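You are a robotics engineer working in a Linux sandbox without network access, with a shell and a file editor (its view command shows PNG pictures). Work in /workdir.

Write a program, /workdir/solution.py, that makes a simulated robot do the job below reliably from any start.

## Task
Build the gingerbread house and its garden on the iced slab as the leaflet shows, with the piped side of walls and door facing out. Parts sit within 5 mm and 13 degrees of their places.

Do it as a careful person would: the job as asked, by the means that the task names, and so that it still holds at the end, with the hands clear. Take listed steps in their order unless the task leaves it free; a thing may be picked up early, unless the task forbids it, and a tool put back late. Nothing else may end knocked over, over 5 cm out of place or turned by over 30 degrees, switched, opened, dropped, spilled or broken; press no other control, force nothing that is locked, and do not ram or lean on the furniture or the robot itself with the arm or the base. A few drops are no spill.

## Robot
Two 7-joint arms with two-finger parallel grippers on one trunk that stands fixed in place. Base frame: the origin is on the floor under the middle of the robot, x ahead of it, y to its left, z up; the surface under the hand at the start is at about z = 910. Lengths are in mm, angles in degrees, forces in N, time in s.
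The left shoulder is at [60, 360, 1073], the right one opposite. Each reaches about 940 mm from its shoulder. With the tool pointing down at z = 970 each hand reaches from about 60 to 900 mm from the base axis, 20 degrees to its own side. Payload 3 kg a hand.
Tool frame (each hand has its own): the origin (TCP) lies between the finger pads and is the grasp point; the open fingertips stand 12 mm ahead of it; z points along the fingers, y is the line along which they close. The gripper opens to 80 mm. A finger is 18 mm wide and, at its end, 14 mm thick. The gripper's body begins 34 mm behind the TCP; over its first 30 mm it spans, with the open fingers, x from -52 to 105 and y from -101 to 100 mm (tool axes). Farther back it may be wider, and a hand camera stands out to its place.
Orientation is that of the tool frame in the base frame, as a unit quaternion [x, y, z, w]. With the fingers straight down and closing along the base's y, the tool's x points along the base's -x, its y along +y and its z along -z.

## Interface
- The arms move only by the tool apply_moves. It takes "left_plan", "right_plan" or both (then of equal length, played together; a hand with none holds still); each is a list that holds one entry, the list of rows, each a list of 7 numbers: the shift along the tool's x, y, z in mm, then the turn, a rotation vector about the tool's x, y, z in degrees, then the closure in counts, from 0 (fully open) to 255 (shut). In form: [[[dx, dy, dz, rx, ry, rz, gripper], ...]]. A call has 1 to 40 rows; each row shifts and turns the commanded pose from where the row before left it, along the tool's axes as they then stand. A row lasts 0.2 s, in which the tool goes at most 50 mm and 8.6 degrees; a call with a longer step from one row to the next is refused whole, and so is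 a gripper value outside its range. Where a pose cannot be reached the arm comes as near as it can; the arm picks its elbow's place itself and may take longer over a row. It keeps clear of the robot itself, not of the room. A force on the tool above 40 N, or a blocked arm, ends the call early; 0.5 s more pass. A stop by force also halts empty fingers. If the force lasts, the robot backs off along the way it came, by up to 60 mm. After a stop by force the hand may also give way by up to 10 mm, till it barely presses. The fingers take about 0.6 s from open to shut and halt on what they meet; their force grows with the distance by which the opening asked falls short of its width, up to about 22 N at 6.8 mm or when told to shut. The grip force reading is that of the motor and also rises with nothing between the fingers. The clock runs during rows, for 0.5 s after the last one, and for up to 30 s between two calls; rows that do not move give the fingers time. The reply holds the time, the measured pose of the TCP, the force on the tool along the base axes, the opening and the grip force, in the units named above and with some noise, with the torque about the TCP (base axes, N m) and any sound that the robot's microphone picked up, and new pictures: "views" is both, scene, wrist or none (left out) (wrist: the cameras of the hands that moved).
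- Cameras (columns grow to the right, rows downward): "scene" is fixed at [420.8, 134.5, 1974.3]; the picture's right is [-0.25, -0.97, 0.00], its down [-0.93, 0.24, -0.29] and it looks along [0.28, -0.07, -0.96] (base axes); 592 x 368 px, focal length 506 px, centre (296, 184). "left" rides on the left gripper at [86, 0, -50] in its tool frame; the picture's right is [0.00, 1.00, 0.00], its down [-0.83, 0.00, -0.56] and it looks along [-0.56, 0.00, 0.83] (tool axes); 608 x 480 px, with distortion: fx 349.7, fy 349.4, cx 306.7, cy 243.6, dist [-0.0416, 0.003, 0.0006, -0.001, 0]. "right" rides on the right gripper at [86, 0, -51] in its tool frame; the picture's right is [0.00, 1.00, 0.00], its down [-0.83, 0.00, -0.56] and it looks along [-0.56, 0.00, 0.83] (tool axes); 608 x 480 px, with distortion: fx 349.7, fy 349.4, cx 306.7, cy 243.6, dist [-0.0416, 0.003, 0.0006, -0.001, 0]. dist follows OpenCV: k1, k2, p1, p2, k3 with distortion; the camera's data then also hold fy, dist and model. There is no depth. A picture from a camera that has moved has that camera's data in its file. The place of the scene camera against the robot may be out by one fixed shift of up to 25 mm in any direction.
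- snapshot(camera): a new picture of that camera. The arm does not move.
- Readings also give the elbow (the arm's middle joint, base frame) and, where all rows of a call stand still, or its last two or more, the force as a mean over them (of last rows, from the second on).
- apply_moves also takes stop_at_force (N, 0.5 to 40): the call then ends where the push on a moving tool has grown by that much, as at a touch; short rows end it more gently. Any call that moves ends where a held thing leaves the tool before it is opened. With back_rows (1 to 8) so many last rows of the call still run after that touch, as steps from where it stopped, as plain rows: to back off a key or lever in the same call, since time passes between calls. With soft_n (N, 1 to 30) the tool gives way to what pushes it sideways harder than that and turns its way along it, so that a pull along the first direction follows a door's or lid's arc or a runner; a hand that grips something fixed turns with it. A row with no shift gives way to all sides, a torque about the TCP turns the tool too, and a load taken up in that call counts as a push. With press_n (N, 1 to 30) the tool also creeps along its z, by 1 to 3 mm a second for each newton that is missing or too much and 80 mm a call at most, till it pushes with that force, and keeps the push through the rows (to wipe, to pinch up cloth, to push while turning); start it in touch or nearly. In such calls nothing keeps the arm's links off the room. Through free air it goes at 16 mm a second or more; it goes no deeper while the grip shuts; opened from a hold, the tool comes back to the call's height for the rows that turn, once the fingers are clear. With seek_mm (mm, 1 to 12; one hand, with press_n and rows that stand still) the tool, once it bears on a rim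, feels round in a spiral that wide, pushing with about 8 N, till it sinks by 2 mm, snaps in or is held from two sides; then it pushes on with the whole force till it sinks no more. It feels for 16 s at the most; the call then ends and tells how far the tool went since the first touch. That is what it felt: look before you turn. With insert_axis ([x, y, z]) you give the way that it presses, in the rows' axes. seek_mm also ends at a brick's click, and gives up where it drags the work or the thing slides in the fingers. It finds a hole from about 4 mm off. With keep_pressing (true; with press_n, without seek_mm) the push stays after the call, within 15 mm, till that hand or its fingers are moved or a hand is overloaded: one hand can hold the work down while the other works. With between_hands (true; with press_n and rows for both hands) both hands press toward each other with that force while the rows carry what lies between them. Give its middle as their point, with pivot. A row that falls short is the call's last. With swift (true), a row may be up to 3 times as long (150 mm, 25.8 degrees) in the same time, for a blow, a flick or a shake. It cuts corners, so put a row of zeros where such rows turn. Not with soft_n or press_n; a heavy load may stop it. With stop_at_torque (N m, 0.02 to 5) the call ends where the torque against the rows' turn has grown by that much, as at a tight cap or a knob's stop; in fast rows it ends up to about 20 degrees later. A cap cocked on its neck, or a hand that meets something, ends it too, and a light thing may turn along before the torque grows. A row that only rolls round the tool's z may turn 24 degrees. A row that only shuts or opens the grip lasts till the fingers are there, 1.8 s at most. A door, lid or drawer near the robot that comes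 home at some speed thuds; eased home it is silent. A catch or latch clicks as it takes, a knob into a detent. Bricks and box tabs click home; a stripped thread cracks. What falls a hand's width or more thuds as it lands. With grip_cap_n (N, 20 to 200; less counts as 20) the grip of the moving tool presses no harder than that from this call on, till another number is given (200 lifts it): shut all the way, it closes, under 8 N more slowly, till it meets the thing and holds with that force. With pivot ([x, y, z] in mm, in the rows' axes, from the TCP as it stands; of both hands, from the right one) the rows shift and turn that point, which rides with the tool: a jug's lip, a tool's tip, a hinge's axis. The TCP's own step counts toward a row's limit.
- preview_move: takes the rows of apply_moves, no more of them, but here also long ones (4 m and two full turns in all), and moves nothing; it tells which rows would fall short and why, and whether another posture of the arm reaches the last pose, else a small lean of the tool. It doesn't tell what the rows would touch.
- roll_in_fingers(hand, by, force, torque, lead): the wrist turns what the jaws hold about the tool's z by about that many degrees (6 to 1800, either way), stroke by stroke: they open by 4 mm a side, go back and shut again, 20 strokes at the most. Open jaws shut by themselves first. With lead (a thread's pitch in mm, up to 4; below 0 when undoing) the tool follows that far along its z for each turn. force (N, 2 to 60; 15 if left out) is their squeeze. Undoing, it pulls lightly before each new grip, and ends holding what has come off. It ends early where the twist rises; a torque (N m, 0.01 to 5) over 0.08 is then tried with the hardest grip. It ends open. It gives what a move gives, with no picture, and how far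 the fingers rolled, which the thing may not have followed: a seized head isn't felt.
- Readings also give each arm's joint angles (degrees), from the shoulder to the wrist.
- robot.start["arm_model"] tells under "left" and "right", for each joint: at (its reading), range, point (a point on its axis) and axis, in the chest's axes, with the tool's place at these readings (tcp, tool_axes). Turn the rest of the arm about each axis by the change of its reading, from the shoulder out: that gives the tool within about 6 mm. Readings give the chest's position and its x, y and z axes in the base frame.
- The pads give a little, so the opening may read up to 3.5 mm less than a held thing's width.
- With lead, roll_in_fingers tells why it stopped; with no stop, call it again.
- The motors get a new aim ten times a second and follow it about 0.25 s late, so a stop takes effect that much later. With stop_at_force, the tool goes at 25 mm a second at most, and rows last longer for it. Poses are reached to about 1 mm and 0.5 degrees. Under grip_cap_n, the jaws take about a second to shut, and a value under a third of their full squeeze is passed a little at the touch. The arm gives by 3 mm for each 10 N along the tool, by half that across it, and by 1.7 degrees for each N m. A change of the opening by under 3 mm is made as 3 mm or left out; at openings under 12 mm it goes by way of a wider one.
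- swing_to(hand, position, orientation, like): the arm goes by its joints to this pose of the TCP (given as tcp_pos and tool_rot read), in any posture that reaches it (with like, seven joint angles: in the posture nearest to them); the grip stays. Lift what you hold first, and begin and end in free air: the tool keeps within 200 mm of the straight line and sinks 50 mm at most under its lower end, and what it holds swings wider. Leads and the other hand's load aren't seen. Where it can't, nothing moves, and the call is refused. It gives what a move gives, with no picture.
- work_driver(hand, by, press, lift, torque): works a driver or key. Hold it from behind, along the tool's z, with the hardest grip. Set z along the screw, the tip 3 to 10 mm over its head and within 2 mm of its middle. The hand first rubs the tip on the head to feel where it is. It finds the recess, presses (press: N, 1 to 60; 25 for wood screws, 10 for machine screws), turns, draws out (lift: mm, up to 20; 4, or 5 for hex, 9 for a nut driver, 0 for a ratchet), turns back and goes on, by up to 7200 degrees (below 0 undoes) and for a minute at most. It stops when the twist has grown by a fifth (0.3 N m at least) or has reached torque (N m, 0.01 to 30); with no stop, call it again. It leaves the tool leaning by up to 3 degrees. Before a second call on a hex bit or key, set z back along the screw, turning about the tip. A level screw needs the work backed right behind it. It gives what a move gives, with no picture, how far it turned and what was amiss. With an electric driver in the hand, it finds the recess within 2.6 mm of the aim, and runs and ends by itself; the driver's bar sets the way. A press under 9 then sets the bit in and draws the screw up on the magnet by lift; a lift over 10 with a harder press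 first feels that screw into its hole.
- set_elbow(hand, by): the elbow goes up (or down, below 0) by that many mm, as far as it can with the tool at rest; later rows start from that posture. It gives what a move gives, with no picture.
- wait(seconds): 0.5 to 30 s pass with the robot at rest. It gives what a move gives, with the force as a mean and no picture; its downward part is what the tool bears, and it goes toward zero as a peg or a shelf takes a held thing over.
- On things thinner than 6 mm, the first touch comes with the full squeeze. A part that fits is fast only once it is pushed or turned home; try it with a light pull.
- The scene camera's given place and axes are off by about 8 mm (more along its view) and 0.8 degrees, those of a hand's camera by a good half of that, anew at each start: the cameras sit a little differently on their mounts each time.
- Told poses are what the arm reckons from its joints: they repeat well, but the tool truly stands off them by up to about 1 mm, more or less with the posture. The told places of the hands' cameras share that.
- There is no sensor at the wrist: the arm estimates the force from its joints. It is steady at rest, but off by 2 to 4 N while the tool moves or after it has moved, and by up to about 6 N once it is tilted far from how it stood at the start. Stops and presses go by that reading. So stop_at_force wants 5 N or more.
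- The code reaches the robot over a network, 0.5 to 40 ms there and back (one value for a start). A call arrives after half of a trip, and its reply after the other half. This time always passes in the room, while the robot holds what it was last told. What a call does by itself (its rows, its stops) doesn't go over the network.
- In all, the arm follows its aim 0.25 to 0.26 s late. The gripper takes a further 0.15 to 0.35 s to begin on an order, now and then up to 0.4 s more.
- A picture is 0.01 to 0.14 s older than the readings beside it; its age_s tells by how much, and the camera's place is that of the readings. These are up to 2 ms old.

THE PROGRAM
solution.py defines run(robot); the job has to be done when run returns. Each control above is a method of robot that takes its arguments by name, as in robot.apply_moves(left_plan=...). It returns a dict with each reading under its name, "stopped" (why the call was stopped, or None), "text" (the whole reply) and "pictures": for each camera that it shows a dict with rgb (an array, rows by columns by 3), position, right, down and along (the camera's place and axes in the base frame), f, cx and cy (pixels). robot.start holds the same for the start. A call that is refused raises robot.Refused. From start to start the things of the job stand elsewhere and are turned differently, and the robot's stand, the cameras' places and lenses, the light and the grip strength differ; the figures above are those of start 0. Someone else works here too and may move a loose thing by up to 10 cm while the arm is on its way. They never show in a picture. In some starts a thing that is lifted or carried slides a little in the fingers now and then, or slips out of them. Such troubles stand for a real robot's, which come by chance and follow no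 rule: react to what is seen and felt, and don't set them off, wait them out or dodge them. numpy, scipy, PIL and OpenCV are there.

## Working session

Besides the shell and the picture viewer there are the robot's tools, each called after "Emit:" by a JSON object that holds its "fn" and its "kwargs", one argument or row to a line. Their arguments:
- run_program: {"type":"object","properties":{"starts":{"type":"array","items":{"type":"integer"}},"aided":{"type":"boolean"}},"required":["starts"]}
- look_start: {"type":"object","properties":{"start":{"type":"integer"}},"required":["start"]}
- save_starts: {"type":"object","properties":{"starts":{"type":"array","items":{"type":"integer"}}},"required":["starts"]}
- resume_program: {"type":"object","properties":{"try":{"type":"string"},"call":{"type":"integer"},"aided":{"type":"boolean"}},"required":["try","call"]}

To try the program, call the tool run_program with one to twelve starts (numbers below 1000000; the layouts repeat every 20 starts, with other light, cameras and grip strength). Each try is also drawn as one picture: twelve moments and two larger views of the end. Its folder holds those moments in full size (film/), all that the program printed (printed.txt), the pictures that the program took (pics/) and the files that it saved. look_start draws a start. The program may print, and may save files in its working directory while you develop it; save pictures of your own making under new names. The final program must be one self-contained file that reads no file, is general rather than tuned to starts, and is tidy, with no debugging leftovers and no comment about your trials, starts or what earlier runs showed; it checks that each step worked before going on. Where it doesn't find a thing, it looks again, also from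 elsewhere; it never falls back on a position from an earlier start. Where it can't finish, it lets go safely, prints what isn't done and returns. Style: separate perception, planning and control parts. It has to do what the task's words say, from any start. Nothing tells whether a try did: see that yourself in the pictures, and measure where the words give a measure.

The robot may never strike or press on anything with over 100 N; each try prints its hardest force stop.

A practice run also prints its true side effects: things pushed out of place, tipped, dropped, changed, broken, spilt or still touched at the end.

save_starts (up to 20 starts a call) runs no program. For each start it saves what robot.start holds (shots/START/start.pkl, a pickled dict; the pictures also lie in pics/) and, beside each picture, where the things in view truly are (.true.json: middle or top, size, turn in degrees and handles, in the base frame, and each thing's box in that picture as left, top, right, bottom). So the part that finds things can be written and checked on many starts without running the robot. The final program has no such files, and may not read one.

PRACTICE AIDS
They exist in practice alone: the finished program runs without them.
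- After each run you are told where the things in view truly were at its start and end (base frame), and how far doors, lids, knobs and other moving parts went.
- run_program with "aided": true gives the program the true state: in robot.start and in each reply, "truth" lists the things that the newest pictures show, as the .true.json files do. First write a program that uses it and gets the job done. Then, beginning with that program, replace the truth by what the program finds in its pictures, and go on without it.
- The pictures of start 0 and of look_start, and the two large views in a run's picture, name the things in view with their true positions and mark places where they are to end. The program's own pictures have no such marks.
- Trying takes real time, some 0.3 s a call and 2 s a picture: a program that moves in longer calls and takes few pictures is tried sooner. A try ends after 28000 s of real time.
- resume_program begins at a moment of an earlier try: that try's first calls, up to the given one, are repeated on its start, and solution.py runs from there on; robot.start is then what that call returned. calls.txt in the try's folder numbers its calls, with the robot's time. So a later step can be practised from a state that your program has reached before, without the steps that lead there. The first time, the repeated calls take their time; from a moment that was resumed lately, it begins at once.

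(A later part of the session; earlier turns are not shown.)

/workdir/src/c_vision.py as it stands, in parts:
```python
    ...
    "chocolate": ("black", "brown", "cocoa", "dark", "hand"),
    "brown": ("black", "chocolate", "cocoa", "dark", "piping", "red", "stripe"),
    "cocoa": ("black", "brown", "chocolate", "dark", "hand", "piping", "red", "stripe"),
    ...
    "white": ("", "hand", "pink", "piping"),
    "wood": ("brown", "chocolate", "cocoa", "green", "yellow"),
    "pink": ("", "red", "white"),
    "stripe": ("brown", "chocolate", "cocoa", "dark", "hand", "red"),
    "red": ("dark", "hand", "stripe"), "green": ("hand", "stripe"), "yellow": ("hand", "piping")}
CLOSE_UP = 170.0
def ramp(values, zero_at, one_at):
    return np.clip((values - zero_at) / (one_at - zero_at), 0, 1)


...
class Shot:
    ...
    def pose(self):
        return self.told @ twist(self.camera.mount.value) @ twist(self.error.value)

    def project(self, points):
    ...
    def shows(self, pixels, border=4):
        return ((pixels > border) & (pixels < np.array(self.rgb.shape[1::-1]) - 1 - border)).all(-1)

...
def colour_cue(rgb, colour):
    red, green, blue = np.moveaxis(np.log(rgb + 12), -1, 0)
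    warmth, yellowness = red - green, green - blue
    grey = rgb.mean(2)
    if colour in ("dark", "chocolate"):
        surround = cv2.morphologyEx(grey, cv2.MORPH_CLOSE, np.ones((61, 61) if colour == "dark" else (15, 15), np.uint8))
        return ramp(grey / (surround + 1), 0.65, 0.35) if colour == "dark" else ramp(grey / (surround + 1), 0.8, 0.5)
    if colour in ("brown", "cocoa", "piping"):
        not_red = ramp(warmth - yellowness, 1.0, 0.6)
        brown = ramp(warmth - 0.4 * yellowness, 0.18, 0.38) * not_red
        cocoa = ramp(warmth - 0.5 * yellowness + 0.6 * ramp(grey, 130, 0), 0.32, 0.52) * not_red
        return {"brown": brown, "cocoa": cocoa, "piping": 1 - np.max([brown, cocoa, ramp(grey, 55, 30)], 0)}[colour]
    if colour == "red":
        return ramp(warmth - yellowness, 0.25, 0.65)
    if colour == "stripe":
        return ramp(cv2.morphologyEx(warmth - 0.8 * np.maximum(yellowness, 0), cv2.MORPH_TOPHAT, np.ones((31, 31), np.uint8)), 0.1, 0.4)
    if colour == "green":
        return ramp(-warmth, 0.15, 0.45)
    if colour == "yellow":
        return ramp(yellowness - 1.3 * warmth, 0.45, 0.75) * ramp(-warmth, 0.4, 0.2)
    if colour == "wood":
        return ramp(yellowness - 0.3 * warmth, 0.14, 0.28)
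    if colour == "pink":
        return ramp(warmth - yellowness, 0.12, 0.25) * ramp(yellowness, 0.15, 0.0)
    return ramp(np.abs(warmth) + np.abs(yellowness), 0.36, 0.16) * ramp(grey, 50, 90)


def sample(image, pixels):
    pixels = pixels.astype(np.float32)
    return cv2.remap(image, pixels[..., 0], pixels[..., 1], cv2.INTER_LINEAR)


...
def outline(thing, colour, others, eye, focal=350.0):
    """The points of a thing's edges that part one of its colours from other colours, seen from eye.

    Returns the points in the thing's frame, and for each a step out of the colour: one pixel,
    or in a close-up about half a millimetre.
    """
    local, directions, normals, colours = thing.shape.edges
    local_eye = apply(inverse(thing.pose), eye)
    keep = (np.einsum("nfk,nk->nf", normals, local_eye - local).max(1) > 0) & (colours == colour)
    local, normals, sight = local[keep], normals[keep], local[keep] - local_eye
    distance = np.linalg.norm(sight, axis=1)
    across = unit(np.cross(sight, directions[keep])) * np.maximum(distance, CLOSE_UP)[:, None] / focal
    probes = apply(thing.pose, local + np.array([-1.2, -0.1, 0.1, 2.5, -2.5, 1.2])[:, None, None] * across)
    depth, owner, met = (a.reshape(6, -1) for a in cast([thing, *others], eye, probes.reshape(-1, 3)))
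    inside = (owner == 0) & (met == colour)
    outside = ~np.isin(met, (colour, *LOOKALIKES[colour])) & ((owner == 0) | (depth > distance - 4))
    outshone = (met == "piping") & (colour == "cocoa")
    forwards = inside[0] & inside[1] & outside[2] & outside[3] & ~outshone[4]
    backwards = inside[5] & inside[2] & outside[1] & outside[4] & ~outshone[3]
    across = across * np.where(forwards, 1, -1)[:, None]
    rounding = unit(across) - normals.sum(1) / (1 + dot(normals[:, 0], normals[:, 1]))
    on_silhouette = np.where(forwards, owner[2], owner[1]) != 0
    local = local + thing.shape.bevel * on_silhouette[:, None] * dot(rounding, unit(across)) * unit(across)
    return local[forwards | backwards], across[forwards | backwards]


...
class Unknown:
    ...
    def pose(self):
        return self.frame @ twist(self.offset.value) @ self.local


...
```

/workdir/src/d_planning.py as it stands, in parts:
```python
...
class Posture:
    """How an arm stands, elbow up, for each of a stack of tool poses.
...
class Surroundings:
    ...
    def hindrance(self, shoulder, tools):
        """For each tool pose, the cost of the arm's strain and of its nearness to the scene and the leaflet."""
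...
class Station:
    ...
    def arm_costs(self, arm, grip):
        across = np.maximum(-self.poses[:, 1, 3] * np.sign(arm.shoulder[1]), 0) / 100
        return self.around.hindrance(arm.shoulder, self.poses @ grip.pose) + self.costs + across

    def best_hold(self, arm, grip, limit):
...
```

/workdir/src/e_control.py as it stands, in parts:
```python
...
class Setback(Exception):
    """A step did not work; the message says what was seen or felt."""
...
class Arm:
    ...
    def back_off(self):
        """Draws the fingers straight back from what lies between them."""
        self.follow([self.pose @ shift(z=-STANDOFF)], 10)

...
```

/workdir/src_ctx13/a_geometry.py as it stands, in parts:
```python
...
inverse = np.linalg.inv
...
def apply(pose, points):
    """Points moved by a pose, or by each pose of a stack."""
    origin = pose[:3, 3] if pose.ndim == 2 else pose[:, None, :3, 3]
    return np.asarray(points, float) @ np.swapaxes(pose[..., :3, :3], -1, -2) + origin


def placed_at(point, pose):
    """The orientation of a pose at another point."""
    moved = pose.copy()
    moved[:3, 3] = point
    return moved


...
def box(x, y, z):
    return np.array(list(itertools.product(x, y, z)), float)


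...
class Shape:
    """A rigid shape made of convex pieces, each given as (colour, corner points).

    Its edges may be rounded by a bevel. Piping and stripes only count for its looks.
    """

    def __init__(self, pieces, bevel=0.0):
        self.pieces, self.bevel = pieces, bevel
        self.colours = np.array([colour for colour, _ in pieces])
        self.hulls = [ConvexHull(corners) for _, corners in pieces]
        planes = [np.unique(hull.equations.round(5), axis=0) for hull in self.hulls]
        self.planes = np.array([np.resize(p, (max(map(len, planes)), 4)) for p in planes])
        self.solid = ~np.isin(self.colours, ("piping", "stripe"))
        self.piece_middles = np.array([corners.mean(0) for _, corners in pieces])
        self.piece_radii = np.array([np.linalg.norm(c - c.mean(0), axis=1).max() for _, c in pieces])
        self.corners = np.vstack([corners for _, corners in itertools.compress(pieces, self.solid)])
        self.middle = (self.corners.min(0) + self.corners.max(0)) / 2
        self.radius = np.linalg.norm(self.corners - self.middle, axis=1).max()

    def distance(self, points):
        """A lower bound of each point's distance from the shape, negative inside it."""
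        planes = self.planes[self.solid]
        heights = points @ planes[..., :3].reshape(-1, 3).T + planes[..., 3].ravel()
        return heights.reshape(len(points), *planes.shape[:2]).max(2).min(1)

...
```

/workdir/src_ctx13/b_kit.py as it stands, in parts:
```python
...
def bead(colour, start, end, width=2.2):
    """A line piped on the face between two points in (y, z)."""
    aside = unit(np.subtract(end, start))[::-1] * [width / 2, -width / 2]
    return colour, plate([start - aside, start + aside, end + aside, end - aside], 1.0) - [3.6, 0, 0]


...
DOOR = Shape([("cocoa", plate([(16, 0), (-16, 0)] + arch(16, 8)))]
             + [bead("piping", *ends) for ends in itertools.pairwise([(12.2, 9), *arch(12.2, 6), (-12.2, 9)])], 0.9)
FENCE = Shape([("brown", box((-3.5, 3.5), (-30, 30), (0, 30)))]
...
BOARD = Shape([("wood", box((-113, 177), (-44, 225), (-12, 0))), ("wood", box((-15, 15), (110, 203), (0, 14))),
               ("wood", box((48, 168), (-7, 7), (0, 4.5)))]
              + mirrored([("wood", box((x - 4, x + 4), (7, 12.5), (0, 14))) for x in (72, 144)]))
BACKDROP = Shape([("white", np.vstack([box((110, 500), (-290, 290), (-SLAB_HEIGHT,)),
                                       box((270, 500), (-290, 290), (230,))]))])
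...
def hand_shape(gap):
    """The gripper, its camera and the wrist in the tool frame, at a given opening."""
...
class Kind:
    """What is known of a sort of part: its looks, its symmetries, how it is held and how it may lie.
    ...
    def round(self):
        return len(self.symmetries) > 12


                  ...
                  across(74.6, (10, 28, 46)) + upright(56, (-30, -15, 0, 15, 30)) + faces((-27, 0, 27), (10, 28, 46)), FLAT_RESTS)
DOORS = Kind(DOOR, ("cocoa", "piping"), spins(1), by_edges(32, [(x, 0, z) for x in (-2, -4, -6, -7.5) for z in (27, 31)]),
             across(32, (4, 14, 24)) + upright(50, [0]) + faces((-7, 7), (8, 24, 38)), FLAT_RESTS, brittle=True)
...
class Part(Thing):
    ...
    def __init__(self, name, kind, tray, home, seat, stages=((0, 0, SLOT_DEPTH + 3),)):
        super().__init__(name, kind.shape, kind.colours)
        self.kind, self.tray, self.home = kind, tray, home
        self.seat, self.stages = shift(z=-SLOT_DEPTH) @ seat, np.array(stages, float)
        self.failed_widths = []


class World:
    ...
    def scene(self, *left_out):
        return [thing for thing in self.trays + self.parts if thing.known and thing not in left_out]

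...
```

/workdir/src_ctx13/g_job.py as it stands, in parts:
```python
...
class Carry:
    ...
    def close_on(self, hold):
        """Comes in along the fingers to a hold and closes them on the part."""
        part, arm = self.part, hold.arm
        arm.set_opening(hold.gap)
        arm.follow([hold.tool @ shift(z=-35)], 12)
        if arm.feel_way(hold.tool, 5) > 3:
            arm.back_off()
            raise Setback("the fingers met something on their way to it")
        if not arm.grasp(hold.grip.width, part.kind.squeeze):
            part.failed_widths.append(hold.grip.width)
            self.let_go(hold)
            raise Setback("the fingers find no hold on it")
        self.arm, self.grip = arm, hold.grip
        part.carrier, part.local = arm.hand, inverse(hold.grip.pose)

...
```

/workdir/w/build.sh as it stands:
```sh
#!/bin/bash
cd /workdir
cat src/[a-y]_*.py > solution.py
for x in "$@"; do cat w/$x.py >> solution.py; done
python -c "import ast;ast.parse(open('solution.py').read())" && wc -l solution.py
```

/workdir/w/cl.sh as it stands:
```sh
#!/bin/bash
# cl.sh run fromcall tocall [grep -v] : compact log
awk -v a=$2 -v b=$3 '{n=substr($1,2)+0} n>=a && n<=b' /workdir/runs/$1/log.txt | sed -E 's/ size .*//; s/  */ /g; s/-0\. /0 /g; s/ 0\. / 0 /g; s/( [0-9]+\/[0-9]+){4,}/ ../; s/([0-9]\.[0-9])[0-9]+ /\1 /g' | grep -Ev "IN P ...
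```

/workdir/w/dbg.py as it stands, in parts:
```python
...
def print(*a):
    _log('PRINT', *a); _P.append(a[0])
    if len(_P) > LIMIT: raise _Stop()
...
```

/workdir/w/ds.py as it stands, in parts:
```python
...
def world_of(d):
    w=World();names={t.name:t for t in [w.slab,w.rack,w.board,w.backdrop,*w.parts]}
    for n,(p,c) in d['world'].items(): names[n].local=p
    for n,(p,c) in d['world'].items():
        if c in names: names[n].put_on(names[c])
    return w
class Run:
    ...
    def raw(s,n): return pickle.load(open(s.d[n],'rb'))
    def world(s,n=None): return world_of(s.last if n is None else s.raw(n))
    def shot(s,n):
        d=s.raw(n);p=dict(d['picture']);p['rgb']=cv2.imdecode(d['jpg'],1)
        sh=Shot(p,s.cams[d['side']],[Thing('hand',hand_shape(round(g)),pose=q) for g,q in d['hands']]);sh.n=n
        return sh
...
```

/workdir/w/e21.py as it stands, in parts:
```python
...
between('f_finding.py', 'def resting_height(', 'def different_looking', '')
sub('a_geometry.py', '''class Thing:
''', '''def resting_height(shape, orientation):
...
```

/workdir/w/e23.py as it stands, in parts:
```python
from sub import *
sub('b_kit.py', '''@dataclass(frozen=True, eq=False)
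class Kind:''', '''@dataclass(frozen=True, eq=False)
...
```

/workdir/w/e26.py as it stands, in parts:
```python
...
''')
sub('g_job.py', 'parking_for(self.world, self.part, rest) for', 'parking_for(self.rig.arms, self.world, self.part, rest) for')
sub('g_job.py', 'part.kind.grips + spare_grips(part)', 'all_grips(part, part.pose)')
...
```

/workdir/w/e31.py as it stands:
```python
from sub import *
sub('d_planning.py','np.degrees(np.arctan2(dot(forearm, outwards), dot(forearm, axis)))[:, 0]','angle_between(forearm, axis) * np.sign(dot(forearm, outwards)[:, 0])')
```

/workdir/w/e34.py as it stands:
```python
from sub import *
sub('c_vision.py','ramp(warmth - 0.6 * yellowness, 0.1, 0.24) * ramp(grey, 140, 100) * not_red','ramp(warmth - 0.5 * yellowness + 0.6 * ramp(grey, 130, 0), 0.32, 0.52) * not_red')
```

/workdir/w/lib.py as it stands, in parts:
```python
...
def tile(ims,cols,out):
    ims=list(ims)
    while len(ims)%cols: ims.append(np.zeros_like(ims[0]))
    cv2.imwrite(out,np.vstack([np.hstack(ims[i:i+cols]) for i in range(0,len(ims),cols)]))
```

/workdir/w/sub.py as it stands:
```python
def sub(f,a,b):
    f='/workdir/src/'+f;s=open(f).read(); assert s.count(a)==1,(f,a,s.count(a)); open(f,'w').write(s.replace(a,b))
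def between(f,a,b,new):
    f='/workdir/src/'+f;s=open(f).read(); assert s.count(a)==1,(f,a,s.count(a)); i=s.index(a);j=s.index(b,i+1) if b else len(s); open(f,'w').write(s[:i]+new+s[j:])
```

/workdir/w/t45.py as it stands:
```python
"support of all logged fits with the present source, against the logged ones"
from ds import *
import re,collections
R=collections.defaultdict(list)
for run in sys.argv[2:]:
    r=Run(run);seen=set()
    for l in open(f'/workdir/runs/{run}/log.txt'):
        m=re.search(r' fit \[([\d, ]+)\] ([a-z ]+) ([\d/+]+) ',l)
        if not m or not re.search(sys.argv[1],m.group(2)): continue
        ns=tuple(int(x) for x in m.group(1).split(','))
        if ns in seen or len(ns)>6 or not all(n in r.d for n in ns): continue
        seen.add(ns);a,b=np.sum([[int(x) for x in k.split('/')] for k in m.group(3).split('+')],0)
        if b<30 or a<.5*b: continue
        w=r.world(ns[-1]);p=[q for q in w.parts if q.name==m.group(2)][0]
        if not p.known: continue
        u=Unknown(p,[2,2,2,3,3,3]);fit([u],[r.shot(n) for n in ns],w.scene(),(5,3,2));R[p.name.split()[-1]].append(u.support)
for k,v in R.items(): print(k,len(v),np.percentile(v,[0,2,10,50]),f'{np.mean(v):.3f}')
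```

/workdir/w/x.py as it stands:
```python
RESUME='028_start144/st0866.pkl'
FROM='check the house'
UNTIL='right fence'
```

```bash
cd /workdir/w; cat > e35.py <<'EOF'
from sub import *
sub('a_geometry.py','Its edges may be rounded by a bevel. Piping and stripes only count for its looks.','Its edges may be rounded by a bevel. Piping, trim and stripes only count for its looks.')
sub('a_geometry.py','("piping", "stripe"))','("piping", "trim", "stripe"))')
sub('b_kit.py','[bead("piping", *ends) for ends in itertools.pairwise([(12.2, 9)','[bead("trim", *ends) for ends in itertools.pairwise([(12.2, 9)')
sub('b_kit.py','Kind(DOOR, ("cocoa", "piping")','Kind(DOOR, ("cocoa", "trim")')
between('c_vision.py','    "brown": ("black"','    "wood": (','''    "brown": ("black", "chocolate", "cocoa", "dark", "piping", "red", "stripe", "trim"),
    "cocoa": ("black", "brown", "chocolate", "dark", "hand", "piping", "red", "stripe", "trim"),
    "piping": ("", "black", "dark", "green", "hand", "pink", "trim", "white", "wood", "yellow"),
    "trim": ("", "black", "dark", "green", "hand", "pink", "piping", "white", "wood", "yellow"),
    "white": ("", "hand", "pink", "piping", "trim"),
''')
sub('c_vision.py','"yellow": ("hand", "piping")}','"yellow": ("hand", "piping", "trim")}')
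sub('c_vision.py','if colour in ("brown", "cocoa", "piping"):','if colour in ("brown", "cocoa", "piping", "trim"):')
sub('c_vision.py','''        return {"brown": brown, "cocoa": cocoa, "piping": 1 - np.max([brown, cocoa, ramp(grey, 55, 30)], 0)}[colour]
''','''        piping = 1 - np.maximum(brown, ramp(grey, 55, 30))
        return {"brown": brown, "cocoa": cocoa, "piping": piping, "trim": np.minimum(piping, 1 - cocoa)}[colour]
''')
sub('c_vision.py','outshone = (met == "piping") & (colour == "cocoa")','outshone = (met == "trim") & (colour == "cocoa")')
EOF
python e35.py; cd ..; w/build.sh; cd w; head -30 ds.py; time python t45.py 'door|fence|chimney' 036_start150 036_start151 036_start152 036_start153 028_start143 028_start149
```

```text
2448 solution.py
"loads the shots that dbg.py saved in a run folder"
from lib import *
def world_of(d):
    w=World();names={t.name:t for t in [w.slab,w.rack,w.board,w.backdrop,*w.parts]}
    for n,(p,c) in d['world'].items(): names[n].local=p
    for n,(p,c) in d['world'].items():
        if c in names: names[n].put_on(names[c])
    return w
class Run:
        s.d={int(f[-7:-4]):f for f in glob.glob(f'/workdir/runs/{path}/s[0-9]*.pkl')}
        s.cams={'left':Camera(),'right':Camera()}
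        s.last=s.raw(max(s.d))
        for c,(m,g) in zip(s.cams.values(),s.last['mounts']): c.mount.value=m;c.gains=g
    def raw(s,n): return pickle.load(open(s.d[n],'rb'))
    def world(s,n=None): return world_of(s.last if n is None else s.raw(n))
    def shot(s,n):
        d=s.raw(n);p=dict(d['picture']);p['rgb']=cv2.imdecode(d['jpg'],1)
        sh=Shot(p,s.cams[d['side']],[Thing('hand',hand_shape(round(g)),pose=q) for g,q in d['hands']]);sh.n=n
        return sh
def crop(shot,point,h=60,scale=3,things=(),img=None):
    im=np.uint8(shot.rgb[:,:,::-1]) if img is None else np.uint8(np.dstack([img]*3)*255)
    im=cv2.resize(im,None,fx=scale,fy=scale,interpolation=cv2.INTER_CUBIC)
    for t in things:
        for c in t.colours:
            l,_=outline(t,c,[],shot.pose[:3,3])
            for p in shot.project(apply(t.pose,l)): cv2.circle(im,tuple(np.int32((p+.5)*scale)),1,(255,0,255),-1)
    c=np.int32(shot.project(np.array(point,float))*scale);H=h*scale
    im=cv2.copyMakeBorder(im,H,H,H,H,0);c=np.clip(c,0,[im.shape[1]-2*H,im.shape[0]-2*H])
    return cv2.rotate(im[c[1]:c[1]+2*H,c[0]:c[0]+2*H],cv2.ROTATE_180)
chimney 72 [0.52 0.71 0.79 0.85] 0.836
door 20 [0.69 0.7  0.72 0.82] 0.822
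fence 55 [0.61 0.67 0.77 0.86] 0.848
real	0m41.187s
user	1m5.374s
sys	0m1.317s
```

```bash
cd /workdir; W=260 w/cl.sh 036_start152 560 640 | head -80; grep -E "^(58[0-9]|59[0-9]|60[0-9]|61[0-9]|62[0-2]) " runs/036_start152/moves.txt | cut -c1-220
```

```text
[561 190s] recognise [161, 162, 163] left roof panel 0.8 .. [784.2 -97.2 935.9 ] x [-0.4 0.9 0.14] z [ 0.2 -0.0 0.96] belief-truth [0.2 0.7 0.9 ]
[581 206s] recognise [170, 171, 172] left roof panel 0.8 .. [784.1 -97.4 935.82] x [-0.4 0.9 0.14] z [ 0.2 -0.0 0.96] belief-truth [0.1 0.5 0.82]
[581 208s] plan left roof panel | right g3.1 c0.5 gap36 at[ 5.0 -2.9 24.49] z[-0.1 0.6 -0.76] | right g3.1 c1.6 gap36 at[ 5.0 -2.9 24.49] z[ 0.4 -0.7 -0.44]
[587 209s] TEXT ["stopped in row 8 (right hand): the force on the tool changed by as much as was asked; the commanded pose now lies on the row's line, as far along as the tool got"]
[587 209s] feel right short 6.3 [ 0.1 -1.3 -0.9]
[588 209s] PRINT Setback (set in the left roof panel): the fingers met something on their way to it.
[588 209s] ===== set in the left roof panel
[595 216s] recognise [174, 175, 176] left roof panel 0.8 .. [784.2 -97.4 935.73] x [-0.4 0.9 0.14] z [ 0.2 -0.0 0.96] belief-truth [0.2 0.6 0.73]
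[615 232s] recognise [183, 184, 185] left roof panel 0.8 .. [784.2 -97.2 935.86] x [-0.4 0.9 0.14] z [ 0.2 -0.0 0.96] belief-truth [0.2 0.7 0.86]
[615 234s] plan left roof panel | right g3.1 c0.5 gap36 at[ 5.0 -2.9 24.49] z[-0.1 0.6 -0.76] | right g3.1 c1.6 gap36 at[ 5.0 -2.9 24.49] z[ 0.4 -0.7 -0.44]
[621 234s] TEXT ["stopped in row 8 (right hand): the force on the tool changed by as much as was asked; the commanded pose now lies on the row's line, as far along as the tool got"]
[621 234s] feel right short 6.2 [ 0.5 -4.4 0.2]
[622 234s] PRINT Setback (set in the left roof panel): the fingers met something on their way to it.
[622 234s] PRINT FAILED set in the left roof panel
[622 234s] ===== set in the wafer roll
[629 237s] recognise [187, 188, 189] wafer roll 0.8 .. [ 705.7 -496.6 917.19] x [-0.0 -0.1 -0.99] z [-1. 0.1 0 ] belief-truth [-0.2 0.3 1.19]
[629 239s] plan wafer roll | right g2.0 c0.5 gap31 at[-8.6 0 58.33] z[-0.2 0.0 -0.97] | right g2.0 c0.8 gap31 at[-8.6 0 58.33] z[ 0.2 -0.5 -0.84]
[635 239s] feel right short 1.0 [ 0.2 -1.8 -0.3]
[638 239s] holds right True (13, 0.5) 11.1 4.0
580 right 12 [-0.15 -0.64  0.36 -0.14 -0.22 -0.41] [ 774.7 -100.5 1107.5] [ 2.3 -3.9 -0.5] 80.0 0.0 [15 39  9 57 -6 79  7] 
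582 right 15 [ 0.15  0.27 -0.54  0.06 -0.14  0.23] [ 797.7 -141.4  993.8] [ 1.8 -4.1 -1.4] 80.0 0.1 [ -9  56  32  56  15  77 -73] 
584 right 1 [-0.04  0.05 -0.21  0.1   0.12 -0.03] [ 797.7 -141.5  994. ] [ 1.7 -4.2 -1.4] 36.5 0.1 [ -9  56  32  56  15  77 -73] 
585 right 1 [-0.  0.  0. -0.  0.  0.] [ 797.7 -141.5  994. ] [ 1.8 -4.2 -1.3] 36.5 0.1 [ -9  56  32  56  15  77 -73] 
586 right 5 [-0.54  0.3   0.25  0.12  0.02  0.25] [ 793.2 -124.7  974.5] [ 0.7 -3.4 -0.6] 36.5 0.1 [ -9  56  32  58  15  74 -73] 
587 right 8 [-0.15 -0.15 -6.26  0.13  0.88  0.1 ] [ 788.5 -107.2  952.5] [ 0.1 -1.3 -0.9] 36.5 0.1 [ -7  57  32  60  14  71 -73] stopped in row 8 (right hand):
588 right 8 [ 0.03 -0.22 -0.05  0.   -0.21 -0.21] [ 799.4 -144.1  998.6] [-0.2 -2.2 -1.2] 36.5 0.1 [ -9  57  32  54  14  79 -72] 
589 right 19 [-0.13 -0.07 -0.45 -0.12  0.09  0.06] [ 736.6  -84.7 1081.2] [ 1.1 -4.4 -0.4] 36.5 0.0 [19 35  5 67 -4 77 39] 
590 right 1 [-0.07  0.12  0.1  -0.    0.    0.  ] [ 736.7  -84.6 1081.1] [ 1.1 -4.4 -0.4] 80.0 0.0 [19 35  5 67 -4 77 39] 
592 right 15 [-0.34 -0.07 -0.34 -0.05  0.18  0.16] [ 759.7 -139.8 1081.1] [ 1.7 -2.1  1. ] 80.0 0.1 [  7  36  15  66  -8  78 -38] 
594 right 12 [-0.38 -0.02  0.77 -0.05  0.14  0.06] [ 774.7  -99.9 1106.9] [ 1.9 -1.3  0.6] 80.0 0.1 [15 40  8 57 -6 79  7] 
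596 left 17 [-0.03 -0.3  -0.19  0.06 -0.05  0.3 ] [ 624.9  114.3 1176.4] [ 0.2  0.2 -0.1] 80.0 0.1 [ 63  13 -45  91  10  80 -58] 
598 left 12 [-0.33 -0.01 -0.19 -0.13 -0.14  0.07] [ 565.    56.2 1103.6] [-0.6 -0.2  0.1] 80.0 0.0 [ 72   0 -41 117   0  52   1] 
600 right 20 [-0.9  -2.1   1.7   0.34 -0.34 -0.34] [ 390.9 -502.1 1168.3] [-0.8 -2.   0.3] 80.0 0.1 [ -9 -38 -11 139  -7  78 -17] 
601 left 12 [-0.32 -0.4  -0.18 -0.01  0.19  0.07] [ 545.1  -25.3 1176.4] [-0.4 -0.3 -0.7] 80.0 0.0 [ 76  13 -42  90   8  80  48] 
603 left 20 [ 0.6  -0.4  -1.3  -0.23 -0.23 -0.46] [ 389.4  499.6 1171.3] [1.3 0.  0. ] 80.0 0.0 [ 47 -62 -45 135 -39  96  17] 
604 right 20 [-1.26 -0.63 -2.67 -0.43  0.36 -0.18] [ 545.7   33.  1178.9] [ 1.7 -2.7  1.3] 80.0 0.1 [12 13 31 88 -7 80 58] 
606 right 12 [-0.48  0.48 -0.17  0.28 -0.11  0.39] [ 564.9  -46.8 1103.6] [ 1.5 -1.6  1.2] 80.0 0.1 [  3   1  29 116  -2  52   3] 
608 right 12 [ 0.6  -0.18  0.5  -0.15 -0.13 -0.21] [ 625.2 -106.1 1175.7] [ 0.4 -0.8  0.7] 80.0 0.1 [ -1  11  27  90  -4  79 -48] 
610 right 17 [ 0.05  0.34 -0.01  0.11  0.06 -0.05] [ 736.7  -84.3 1080.8] [ 0.6 -1.3  0. ] 80.0 0.0 [ 12  36  16  67 -10  78  42] 
612 right 15 [ 0.21  0.36 -0.82  0.05  0.23 -0.  ] [ 759.2 -140.1 1081.6] [ 1.  -3.3  0. ] 80.0 0.1 [  1  38  25  66 -15  79 -36] 
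614 right 12 [-0.08 -0.62  0.58 -0.24 -0.24 -0.07] [ 774.7 -100.6 1107.1] [ 1.2 -2.9  0.4] 80.0 0.1 [ 10  40  18  57 -12  79  10] 
616 right 15 [ 0.3  -0.14 -0.77  0.21  0.08  0.2 ] [ 798.2 -141.6  993.8] [ 1.6 -2.1  0.5] 80.0 0.0 [-14  59  42  56   5  76 -69] 
618 right 1 [-0.25  0.17 -0.01  0.15 -0.01 -0.05] [ 798.1 -141.4  994. ] [ 1.6 -2.   0.6] 36.5 0.1 [-14  59  42  56   5  76 -69] 
619 right 1 [ 0.06 -0.03  0.08 -0.15  0.01  0.05] [ 798.1 -141.4  993.9] [ 1.6 -2.   0.7] 36.5 0.0 [-14  59  42  56   5  76 -69] 
620 right 5 [-0.07  0.28  0.11  0.21  0.11  0.24] [ 793.3 -125.   974.4] [ 2.1 -3.3 -0.1] 36.5 0.0 [-14  59  42  59   5  73 -69] 
621 right 8 [-0.62 -0.09 -6.15  0.45  0.66 -0.21] [ 788.7 -106.6  952.8] [ 0.5 -4.4  0.2] 36.5 0.0 [-12  60  42  61   5  70 -69] stopped in row 8 (right hand):
622 right 8 [-0.19 -0.59  0.17 -0.05 -0.17 -0.09] [ 799.6 -143.4  998.7] [ 0.2 -3.  -2.1] 36.5 0.0 [-14  59  42  55   5  77 -69] 
```

```bash
cd /workdir/w; cat v2.py; python v2.py 036_start152 784,-97,936 170 171 172 173 -h 150
```

```text
"v2.py RUN x,y,z n1 n2 ... [-h half] : crops round a point in saved shots"
from ds import *
a=sys.argv[1:];h=70
if '-h' in a: i=a.index('-h');h=int(a[i+1]);del a[i:i+2]
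ims=[]
for n in a:
    if '_start' in n: r=Run(n)
    elif ',' in n: p=np.array(n.split(','),float)
    else: ims.append(cv2.resize(crop(r.shot(int(n)),p,h,3),(330,330),interpolation=cv2.INTER_AREA))
tile(ims,min(len(ims),3),'/workdir/pics/v.png')
```

View /workdir/pics/v.png

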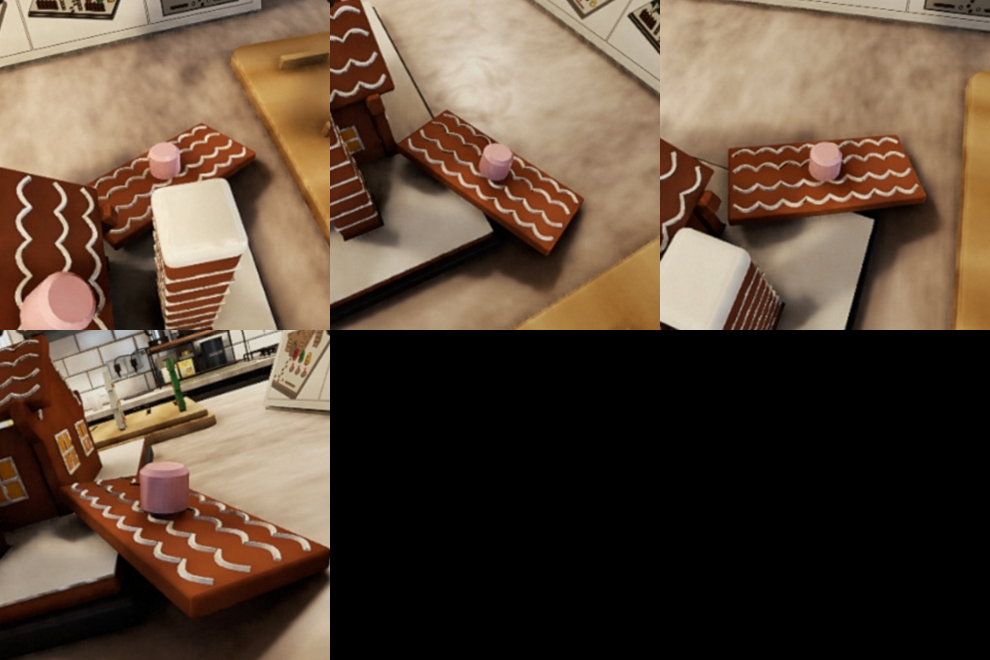

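```bash
cd /workdir/w; cat > t46.py <<'EOF'
from ds import *
r=Run('036_start152');w=r.world(173);d=r.raw(173)
tool=d['hands'][1][1]
for name,T in (('stop',placed_at((788.5,-107.2,952.5),tool)),):
    h=hand_shape(36)
    for k,(c,corners) in enumerate(h.pieces):
        s=Shape([(c,corners)]);P=apply(T,s.cloud)
        out=[(round(float(t.shape.distance(apply(inverse(t.pose),P)).min()),1),t.name) for t in w.scene()]
        print(k,P[P[:,2].argmin()],sorted(out)[:3])
    print(apply(inverse(w.board.pose)@T,h.pieces[6][1]))
    print(Posture(np.array([60,-360,1073.]),T).links)
print(w.board.pose)
print([ (t['name'],t.get('centre'),t.get('size')) for t in (d['truth'] if isinstance(d['truth'],list) else d['truth']['things'])])
EOF
python t46.py
```

```text
0 [ 767.05 -105.24  943.28] [(8.4, 'left roof panel'), (15.3, 'slab'), (28.5, 'plain gable')]
1 [ 770.22 -116.53  956.94] [(17.7, 'left roof panel'), (29.0, 'slab'), (29.8, 'plain gable')]
2 [ 814.79 -109.14  928.97] [(8.3, 'left roof panel'), (30.2, 'slab'), (59.3, 'right roof panel')]
3 [ 817.96 -120.44  942.62] [(17.8, 'left roof panel'), (34.1, 'slab'), (39.1, 'board')]
4 [ 883.77 -150.14  939.69] [(10.5, 'chimney'), (22.0, 'board'), (38.5, 'slab')]
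5 [ 819.52 -122.05  993.66] [(50.6, 'right roof panel'), (53.1, 'plain gable'), (53.9, 'left roof panel')]
6 [ 793.1  -214.91  930.88] [(8.9, 'board'), (32.4, 'left stick'), (35.5, 'left roof panel')]
7 [ 788.39 -213.65  956.75] [(34.8, 'board'), (38.3, 'left roof panel'), (52.8, 'left stick')]
8 [ 830.41 -198.89  998.76] [(48.8, 'left stick'), (59.0, 'chimney'), (64.2, 'board')]
[[ 83.4  198.67  37.17]
 [ 47.12 201.76  48.05]
 [ 83.46 178.7   43.04]
 [ 47.18 181.79  53.92]
 [ 74.46 170.03  15.51]
 [ 38.18 173.12  26.39]
 [ 74.23 190.62   8.88]
 [ 37.95 193.71  19.76]]
[[[ 358.01 -306.82 1195.59]
  [ 434.2  -293.23 1182.08]
  [ 510.38 -279.64 1168.56]
  [ 586.57 -266.04 1155.04]
  [ 662.75 -252.45 1141.53]
  [ 738.94 -238.85 1128.01]]]
[[   1.     -0.      0.    719.5 ]
 [   0.      1.      0.   -405.78]
 [  -0.     -0.      1.    922.  ]
 [   0.      0.      0.      1.  ]]
[('iced cake slab', [653.0, 5.0, 919.0], [264.0, 248.0, 18.0]), ('plain gable wall', [739.0, -1.0, 966.0], [126.0, 7.0, 93.0]), ('star gable wall', [656.0, 4.0, 966.0], [126.0, 7.0, 93.0]), ('gingerbread side wall', [701.0, 48.0, 948.0], [75.0, 7.0, 56.0]), ('gingerbread roof panel', [784.0, -98.0, 935.0], [50.0, 110.0, 24.0]), ('gingerbread fence', [662.0, 381.0, 941.0], [60.0, 7.0, 38.0]), ('peppermint stick', [717.0, -225.0, 953.0], [10.0, 10.0, 62.0]), ('gingerbread side wall', [695.0, -45.0, 948.0], [75.0, 7.0, 56.0]), ('gingerbread roof panel', [694.0, -38.0, 1003.0], [50.0, 110.0, 24.0]), ('gingerbread fence', [617.0, 384.0, 941.0], [60.0, 7.0, 38.0]), ('peppermint stick', [717.0, -275.0, 953.0], [10.0, 10.0, 62.0]), ('wafer roll', [706.0, -497.0, 916.0], [13.0, 112.0, 13.0]), ('chocolate door', [644.0, 6.0, 945.0], [32.0, 7.0, 50.0]), ('gingerbread chimney', [701.0, -85.0, 975.0], [22.0, 22.0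, 110.0]), ('green tree biscuit', [834.0, 237.0, 956.0], [58.0, 7.0, 69.0]), ('white tree biscuit', [760.0, 241.0, 961.0], [58.0, 7.0, 78.0])]
```

```bash
cd /workdir/w; cat > t47.py <<'EOF'
from ds import *
r=Run('036_start152')
ims=[]
for n in range(186,330):
    if n not in r.d: continue
    d=r.raw(n);w=world_of(d);sh=r.shot(n)
    p=apply(w.board.pose,(108,132,5));px=sh.project(p)
    if sh.shows(px,110) and np.linalg.norm(sh.pose[:3,3]-p)<330:
        print(n,px,np.linalg.norm(sh.pose[:3,3]-p), apply(inverse(w.board.pose),sh.pose[:3,3]))
        if len(ims)<4:
            im=cv2.resize(np.uint8(sh.rgb[:,:,::-1]),None,fx=2,fy=2,interpolation=cv2.INTER_CUBIC)
            for q in apply(w.board.pose,box(range(40,181,20),range(60,221,20),(10,))):
                cv2.circle(im,tuple(np.int32((sh.project(q)+.5)*2)),2,(255,0,255),-1)
            ims.append(cv2.rotate(im,cv2.ROTATE_180))
cv2.imwrite('/workdir/pics/v.png',np.hstack(ims[:1]))
EOF
python t47.py
```

```text
Traceback (most recent call last):
  File "/workdir/w/t47.py", line 15, in <module>
    cv2.imwrite('/workdir/pics/v.png',np.hstack(ims[:1]))
                                      ~~~~~~~~~^^^^^^^^^
ValueError: need at least one array to concatenate
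```

View /workdir/pics/v.png

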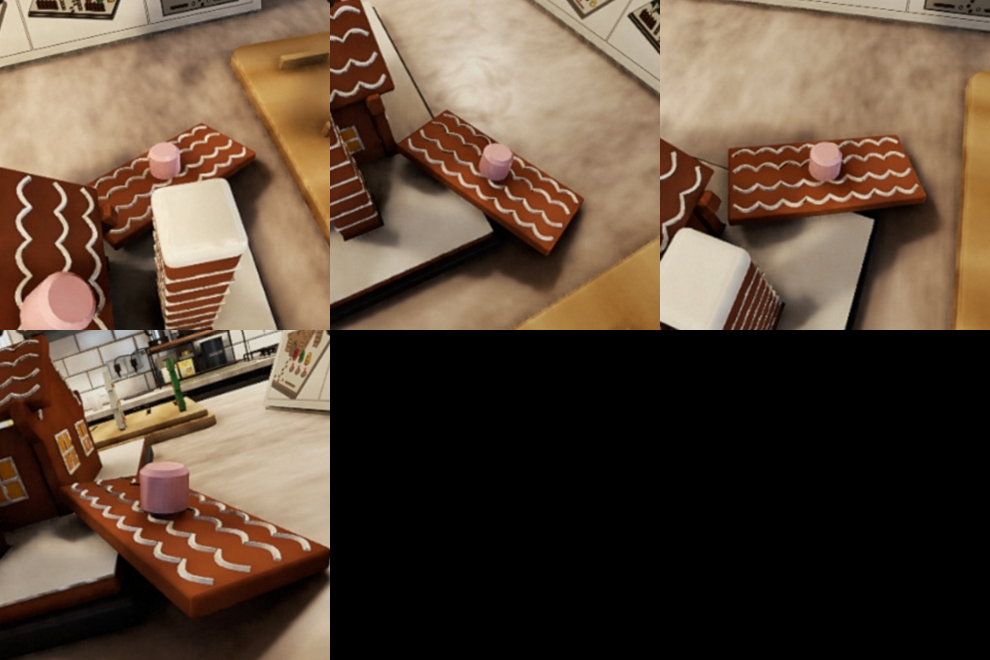

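```bash
cd /workdir/w; cat > t47.py <<'EOF'
from ds import *
ims=[]
for run in ['036_start152','036_start150','036_start151','036_start153','028_start143','028_start149','028_start155']:
  r=Run(run);got=0
  for n in sorted(r.d):
    d=r.raw(n)
    if 'board' not in d['world'] or any(d['world'].get(k,(0,0))[1]=='board' for k in ('left roof panel','right roof panel')): continue
    w=world_of(d);sh=r.shot(n)
    p=apply(w.board.pose,(108,132,5));px=sh.project(p)
    if sh.shows(px,70) and np.linalg.norm(sh.pose[:3,3]-p)<380:
        print(run,n,px,np.linalg.norm(sh.pose[:3,3]-p), apply(inverse(w.board.pose),sh.pose[:3,3]))
        if len(ims)<6 and got<2:
            got+=1
            g=np.dstack(np.meshgrid(np.arange(30,190,.4),np.arange(40,230,.4),[10.]))
            im=np.uint8(sample(sh.rgb,sh.project(apply(w.board.pose,g.reshape(-1,3)).reshape(g.shape)))[:,:,::-1]).copy()
            for x in range(40,190,20):
                for y in range(40,230,20): cv2.circle(im,(int((x-30)/.4),int((y-40)/.4)),1,(255,0,255),-1)
            ims.append(im)
tile(ims,3,'/workdir/pics/v.png')
EOF
python t47.py | head -30
```

```text
036_start152 161 [130.63 339.86] 337.13936353781764 [-77.3 336.  199.2]
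036_start152 170 [116.09 328.3 ] 335.29972641636806 [-63.66 343.33 200.7 ]
036_start152 174 [116.54 329.25] 335.13173131808094 [-63.56 343.15 200.7 ]
036_start152 183 [116.6 328.9] 334.91072863241675 [-63.37 343.32 200.3 ]
036_start152 269 [485.05 392.29] 328.8072519141704 [-180.89  138.33  161.9 ]
036_start152 270 [197.45 391.25] 377.5969645721138 [-182.85   -9.7   199.69]
036_start152 354 [324.11 336.  ] 329.43150828675806 [-116.09  247.57  217.01]
036_start152 355 [139.86 280.29] 254.10192452999766 [-75.53 104.09 178.51]
036_start152 356 [349.62 317.48] 360.8538610686504 [-106.91   91.06  291.97]
036_start152 357 [388.94 294.57] 328.61916002132557 [-117.37  179.03  239.49]
036_start152 358 [324.34 353.35] 283.36011966850464 [-92.2  233.07 178.2 ]
036_start152 359 [169.3  274.54] 297.54180294792195 [-94.7   85.09 217.7 ]
036_start152 360 [217.54 262.2 ] 299.8145718016971 [-58.41 164.74 252.23]
036_start152 361 [420.66 347.03] 243.004160533102 [-41.93 255.18 151.28]
036_start152 363 [304.51 386.05] 287.3859977034888 [-100.32  254.77  160.31]
036_start152 365 [152.24 394.49] 252.57931167051808 [-56.8  187.45 188.2 ]
036_start152 374 [128.3  277.52] 295.79647528312984 [-69.34 226.55 222.04]
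036_start152 385 [382.19 329.86] 269.2040710654617 [-91.69 183.94 177.91]
036_start152 386 [219.23 307.19] 308.6326629317534 [-94.63  35.6  216.9 ]
036_start150 203 [174.69 300.89] 308.37759049728356 [-59.42 289.1  210.88]
036_start150 204 [150.74 125.1 ] 233.50276369682845 [ -0.72 127.55 211.6 ]
036_start150 212 [178.7 303.3] 304.29986893223355 [-59.75 283.67 208.6 ]
036_start150 213 [154.22 132.78] 230.66797392148584 [ -0.62 120.61 208.17]
036_start150 297 [492.08 382.48] 319.1787678951566 [ -31.29 -111.18  157.77]
036_start150 301 [490.92 383.36] 320.3958735997455 [ -30.49 -112.83  158.4 ]
036_start150 303 [509.94 130.26] 316.91862096091864 [-59.23  78.25 268.79]
036_start150 328 [523.79 374.03] 351.0139453448534 [-199.7   103.5   171.49]
036_start150 414 [314.24 345.52] 296.69440340715937 [-96.69 242.08 189.42]
036_start150 415 [116.56 241.51] 255.75112074429978 [-62.46  83.48 189.39]
036_start150 416 [324.67 361.11] 264.05505540018 [-76.68 232.92 164.48]
```

View /workdir/pics/v.png

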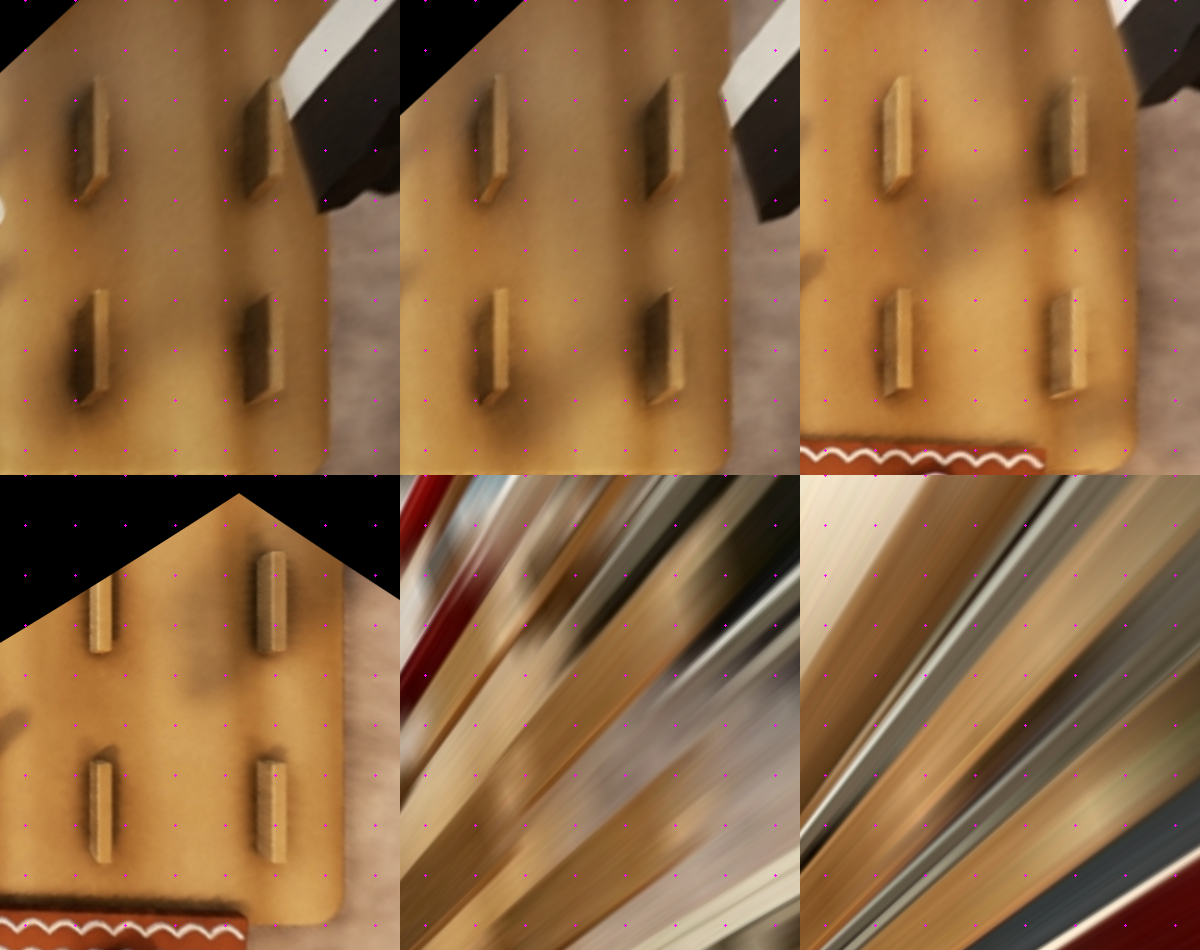

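```bash
cd /workdir/w; cat > e36.py <<'EOF'
from sub import *
sub('b_kit.py','''               ("wood", box((48, 168), (-7, 7), (0, 4.5)))]
''','''               ("wood", box((48, 168), (-7, 7), (0, 4.5)))]
              + [("wood", box((x - 4, x + 4), (y - 21, y + 21), (0, 10))) for x in (71, 142) for y in (90, 175)]
''')
sub('b_kit.py','        self.failed_widths = []\n','        self.failed_widths, self.blocked_tools = [], []\n')
sub('d_planning.py','''        across = np.maximum(-self.poses[:, 1, 3] * np.sign(arm.shoulder[1]), 0) / 100
        return self.around.hindrance(arm.shoulder, self.poses @ grip.pose) + self.costs + across
''','''        """Each pose's cost with an arm and a grip. It is higher on the other arm's side, and where the hand has been blocked."""
        tools, across = self.poses @ grip.pose, np.maximum(-self.poses[:, 1, 3] * np.sign(arm.shoulder[1]), 0) / 100
        blocked = sum(np.abs((tools - tool) * (60, 60, 60, 1)).max((1, 2)) < 20 for tool in self.part.blocked_tools)
        return self.around.hindrance(arm.shoulder, tools) + self.costs + across + 4 * blocked
''')
sub('g_job.py','''            arm.back_off()
            raise Setback("the fingers met something''','''            part.blocked_tools.append(hold.tool)
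            arm.back_off()
            raise Setback("the fingers met something''')
EOF
python e36.py; cd ..; w/build.sh; cd w; cat lib.py | head -20; time python t14.py 0 5 11 14 2>&1 | tail -30 | cut -c1-200
```

```text
2452 solution.py
import glob,pickle,json,time,sys
src=''.join(open(f).read() for f in sorted(glob.glob('/workdir/src/[a-y]_*.py')))
import types
S=types.ModuleType('S');sys.modules['S']=S;exec(compile(src,'S','exec'),S.__dict__)
globals().update({k:v for k,v in S.__dict__.items() if not k.startswith('__')})
np.set_printoptions(precision=2,suppress=True,linewidth=170)
def load(pat): return [pickle.load(open(f,'rb')) for f in sorted(glob.glob(pat))]
def mkshot(p,cam,gap=80):
    s=Shot(p,cam);s.hands=[Thing('hand',hand_shape(round(p.get('gap',gap))),pose=s.told@inverse(CAMERA_IN_TOOL))];return s
def draw(shot,unknowns,scale=2,crop=None,rot=True):
    im=cv2.resize(np.uint8(shot.rgb[:,:,::-1]),None,fx=scale,fy=scale,interpolation=cv2.INTER_CUBIC)
    for u in unknowns:
        for m in u.matches:
            if m.shot is not shot: continue
            for p,r in zip(shot.project(apply(u.thing.pose,m.local)),m.residuals()):
                cv2.circle(im,tuple(np.int32((p+.5)*scale-.5+.5)),1,(0,255,0) if abs(r)<.6 else (255,255,0) if abs(r)<1.2 else (255,0,255),-1)
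    if crop is not None:
        c=np.int32(shot.project(crop[0])*scale);h=crop[1];im=cv2.copyMakeBorder(im,h,h,h,h,0);c=np.clip(c,0,[im.shape[1]-2*h,im.shape[0]-2*h]);im=im[c[1]:c[1]+2*h,c[0]:c[0]+2*h]
    return cv2.rotate(im,cv2.ROTATE_180) if rot else im
def tile(ims,cols,out):
0 [-8.  8.] r16 [0. 0.] r20 l1.6 l0.0 l0.0 l0.0 r0.0 l4.1 r1.8 r5.3 r9.2 l0.2 l1.2 r5.6 r4.4 r2.6 l0.5 l1.0 r0.9 r0.2 12s
5 [-8.  0.] r30 [0. 0.] r30 l1.4 l0.0 l0.0 l0.0 r0.0 l4.2 r1.8 r5.7 r9.0 l2.8 l1.2 r5.7 r4.4 r2.6 l0.5 l1.0 r1.0 r0.3 12s
11 park r2.1 [0. 0.] r32 [0. 0.] r64 l0.5 l0.0 l0.0 l0.0 r0.7 l5.2 r2.8 l3.2 l7.8 l0.5 l1.2 r6.5 r5.0 r2.9 l0.2 l1.0 l1.0 r1.1 16s
14 [-56.  16.] r21 [0. 0.] r33 l1.1 l0.0 l0.0 l0.1 r0.0 l4.2 r1.7 r7.5 r8.7 l0.0 l1.2 r5.6 r4.4 r2.6 l0.4 l1.0 r1.0 r0.3 12s
real	0m51.429s
user	1m4.221s
sys	0m0.249s
```

```bash
cd /workdir; echo "LIMIT,TRIES=25,6" > w/nat.py; w/build.sh dbg nat; cp -r src src_ctx15
```

```text
2579 solution.py
```

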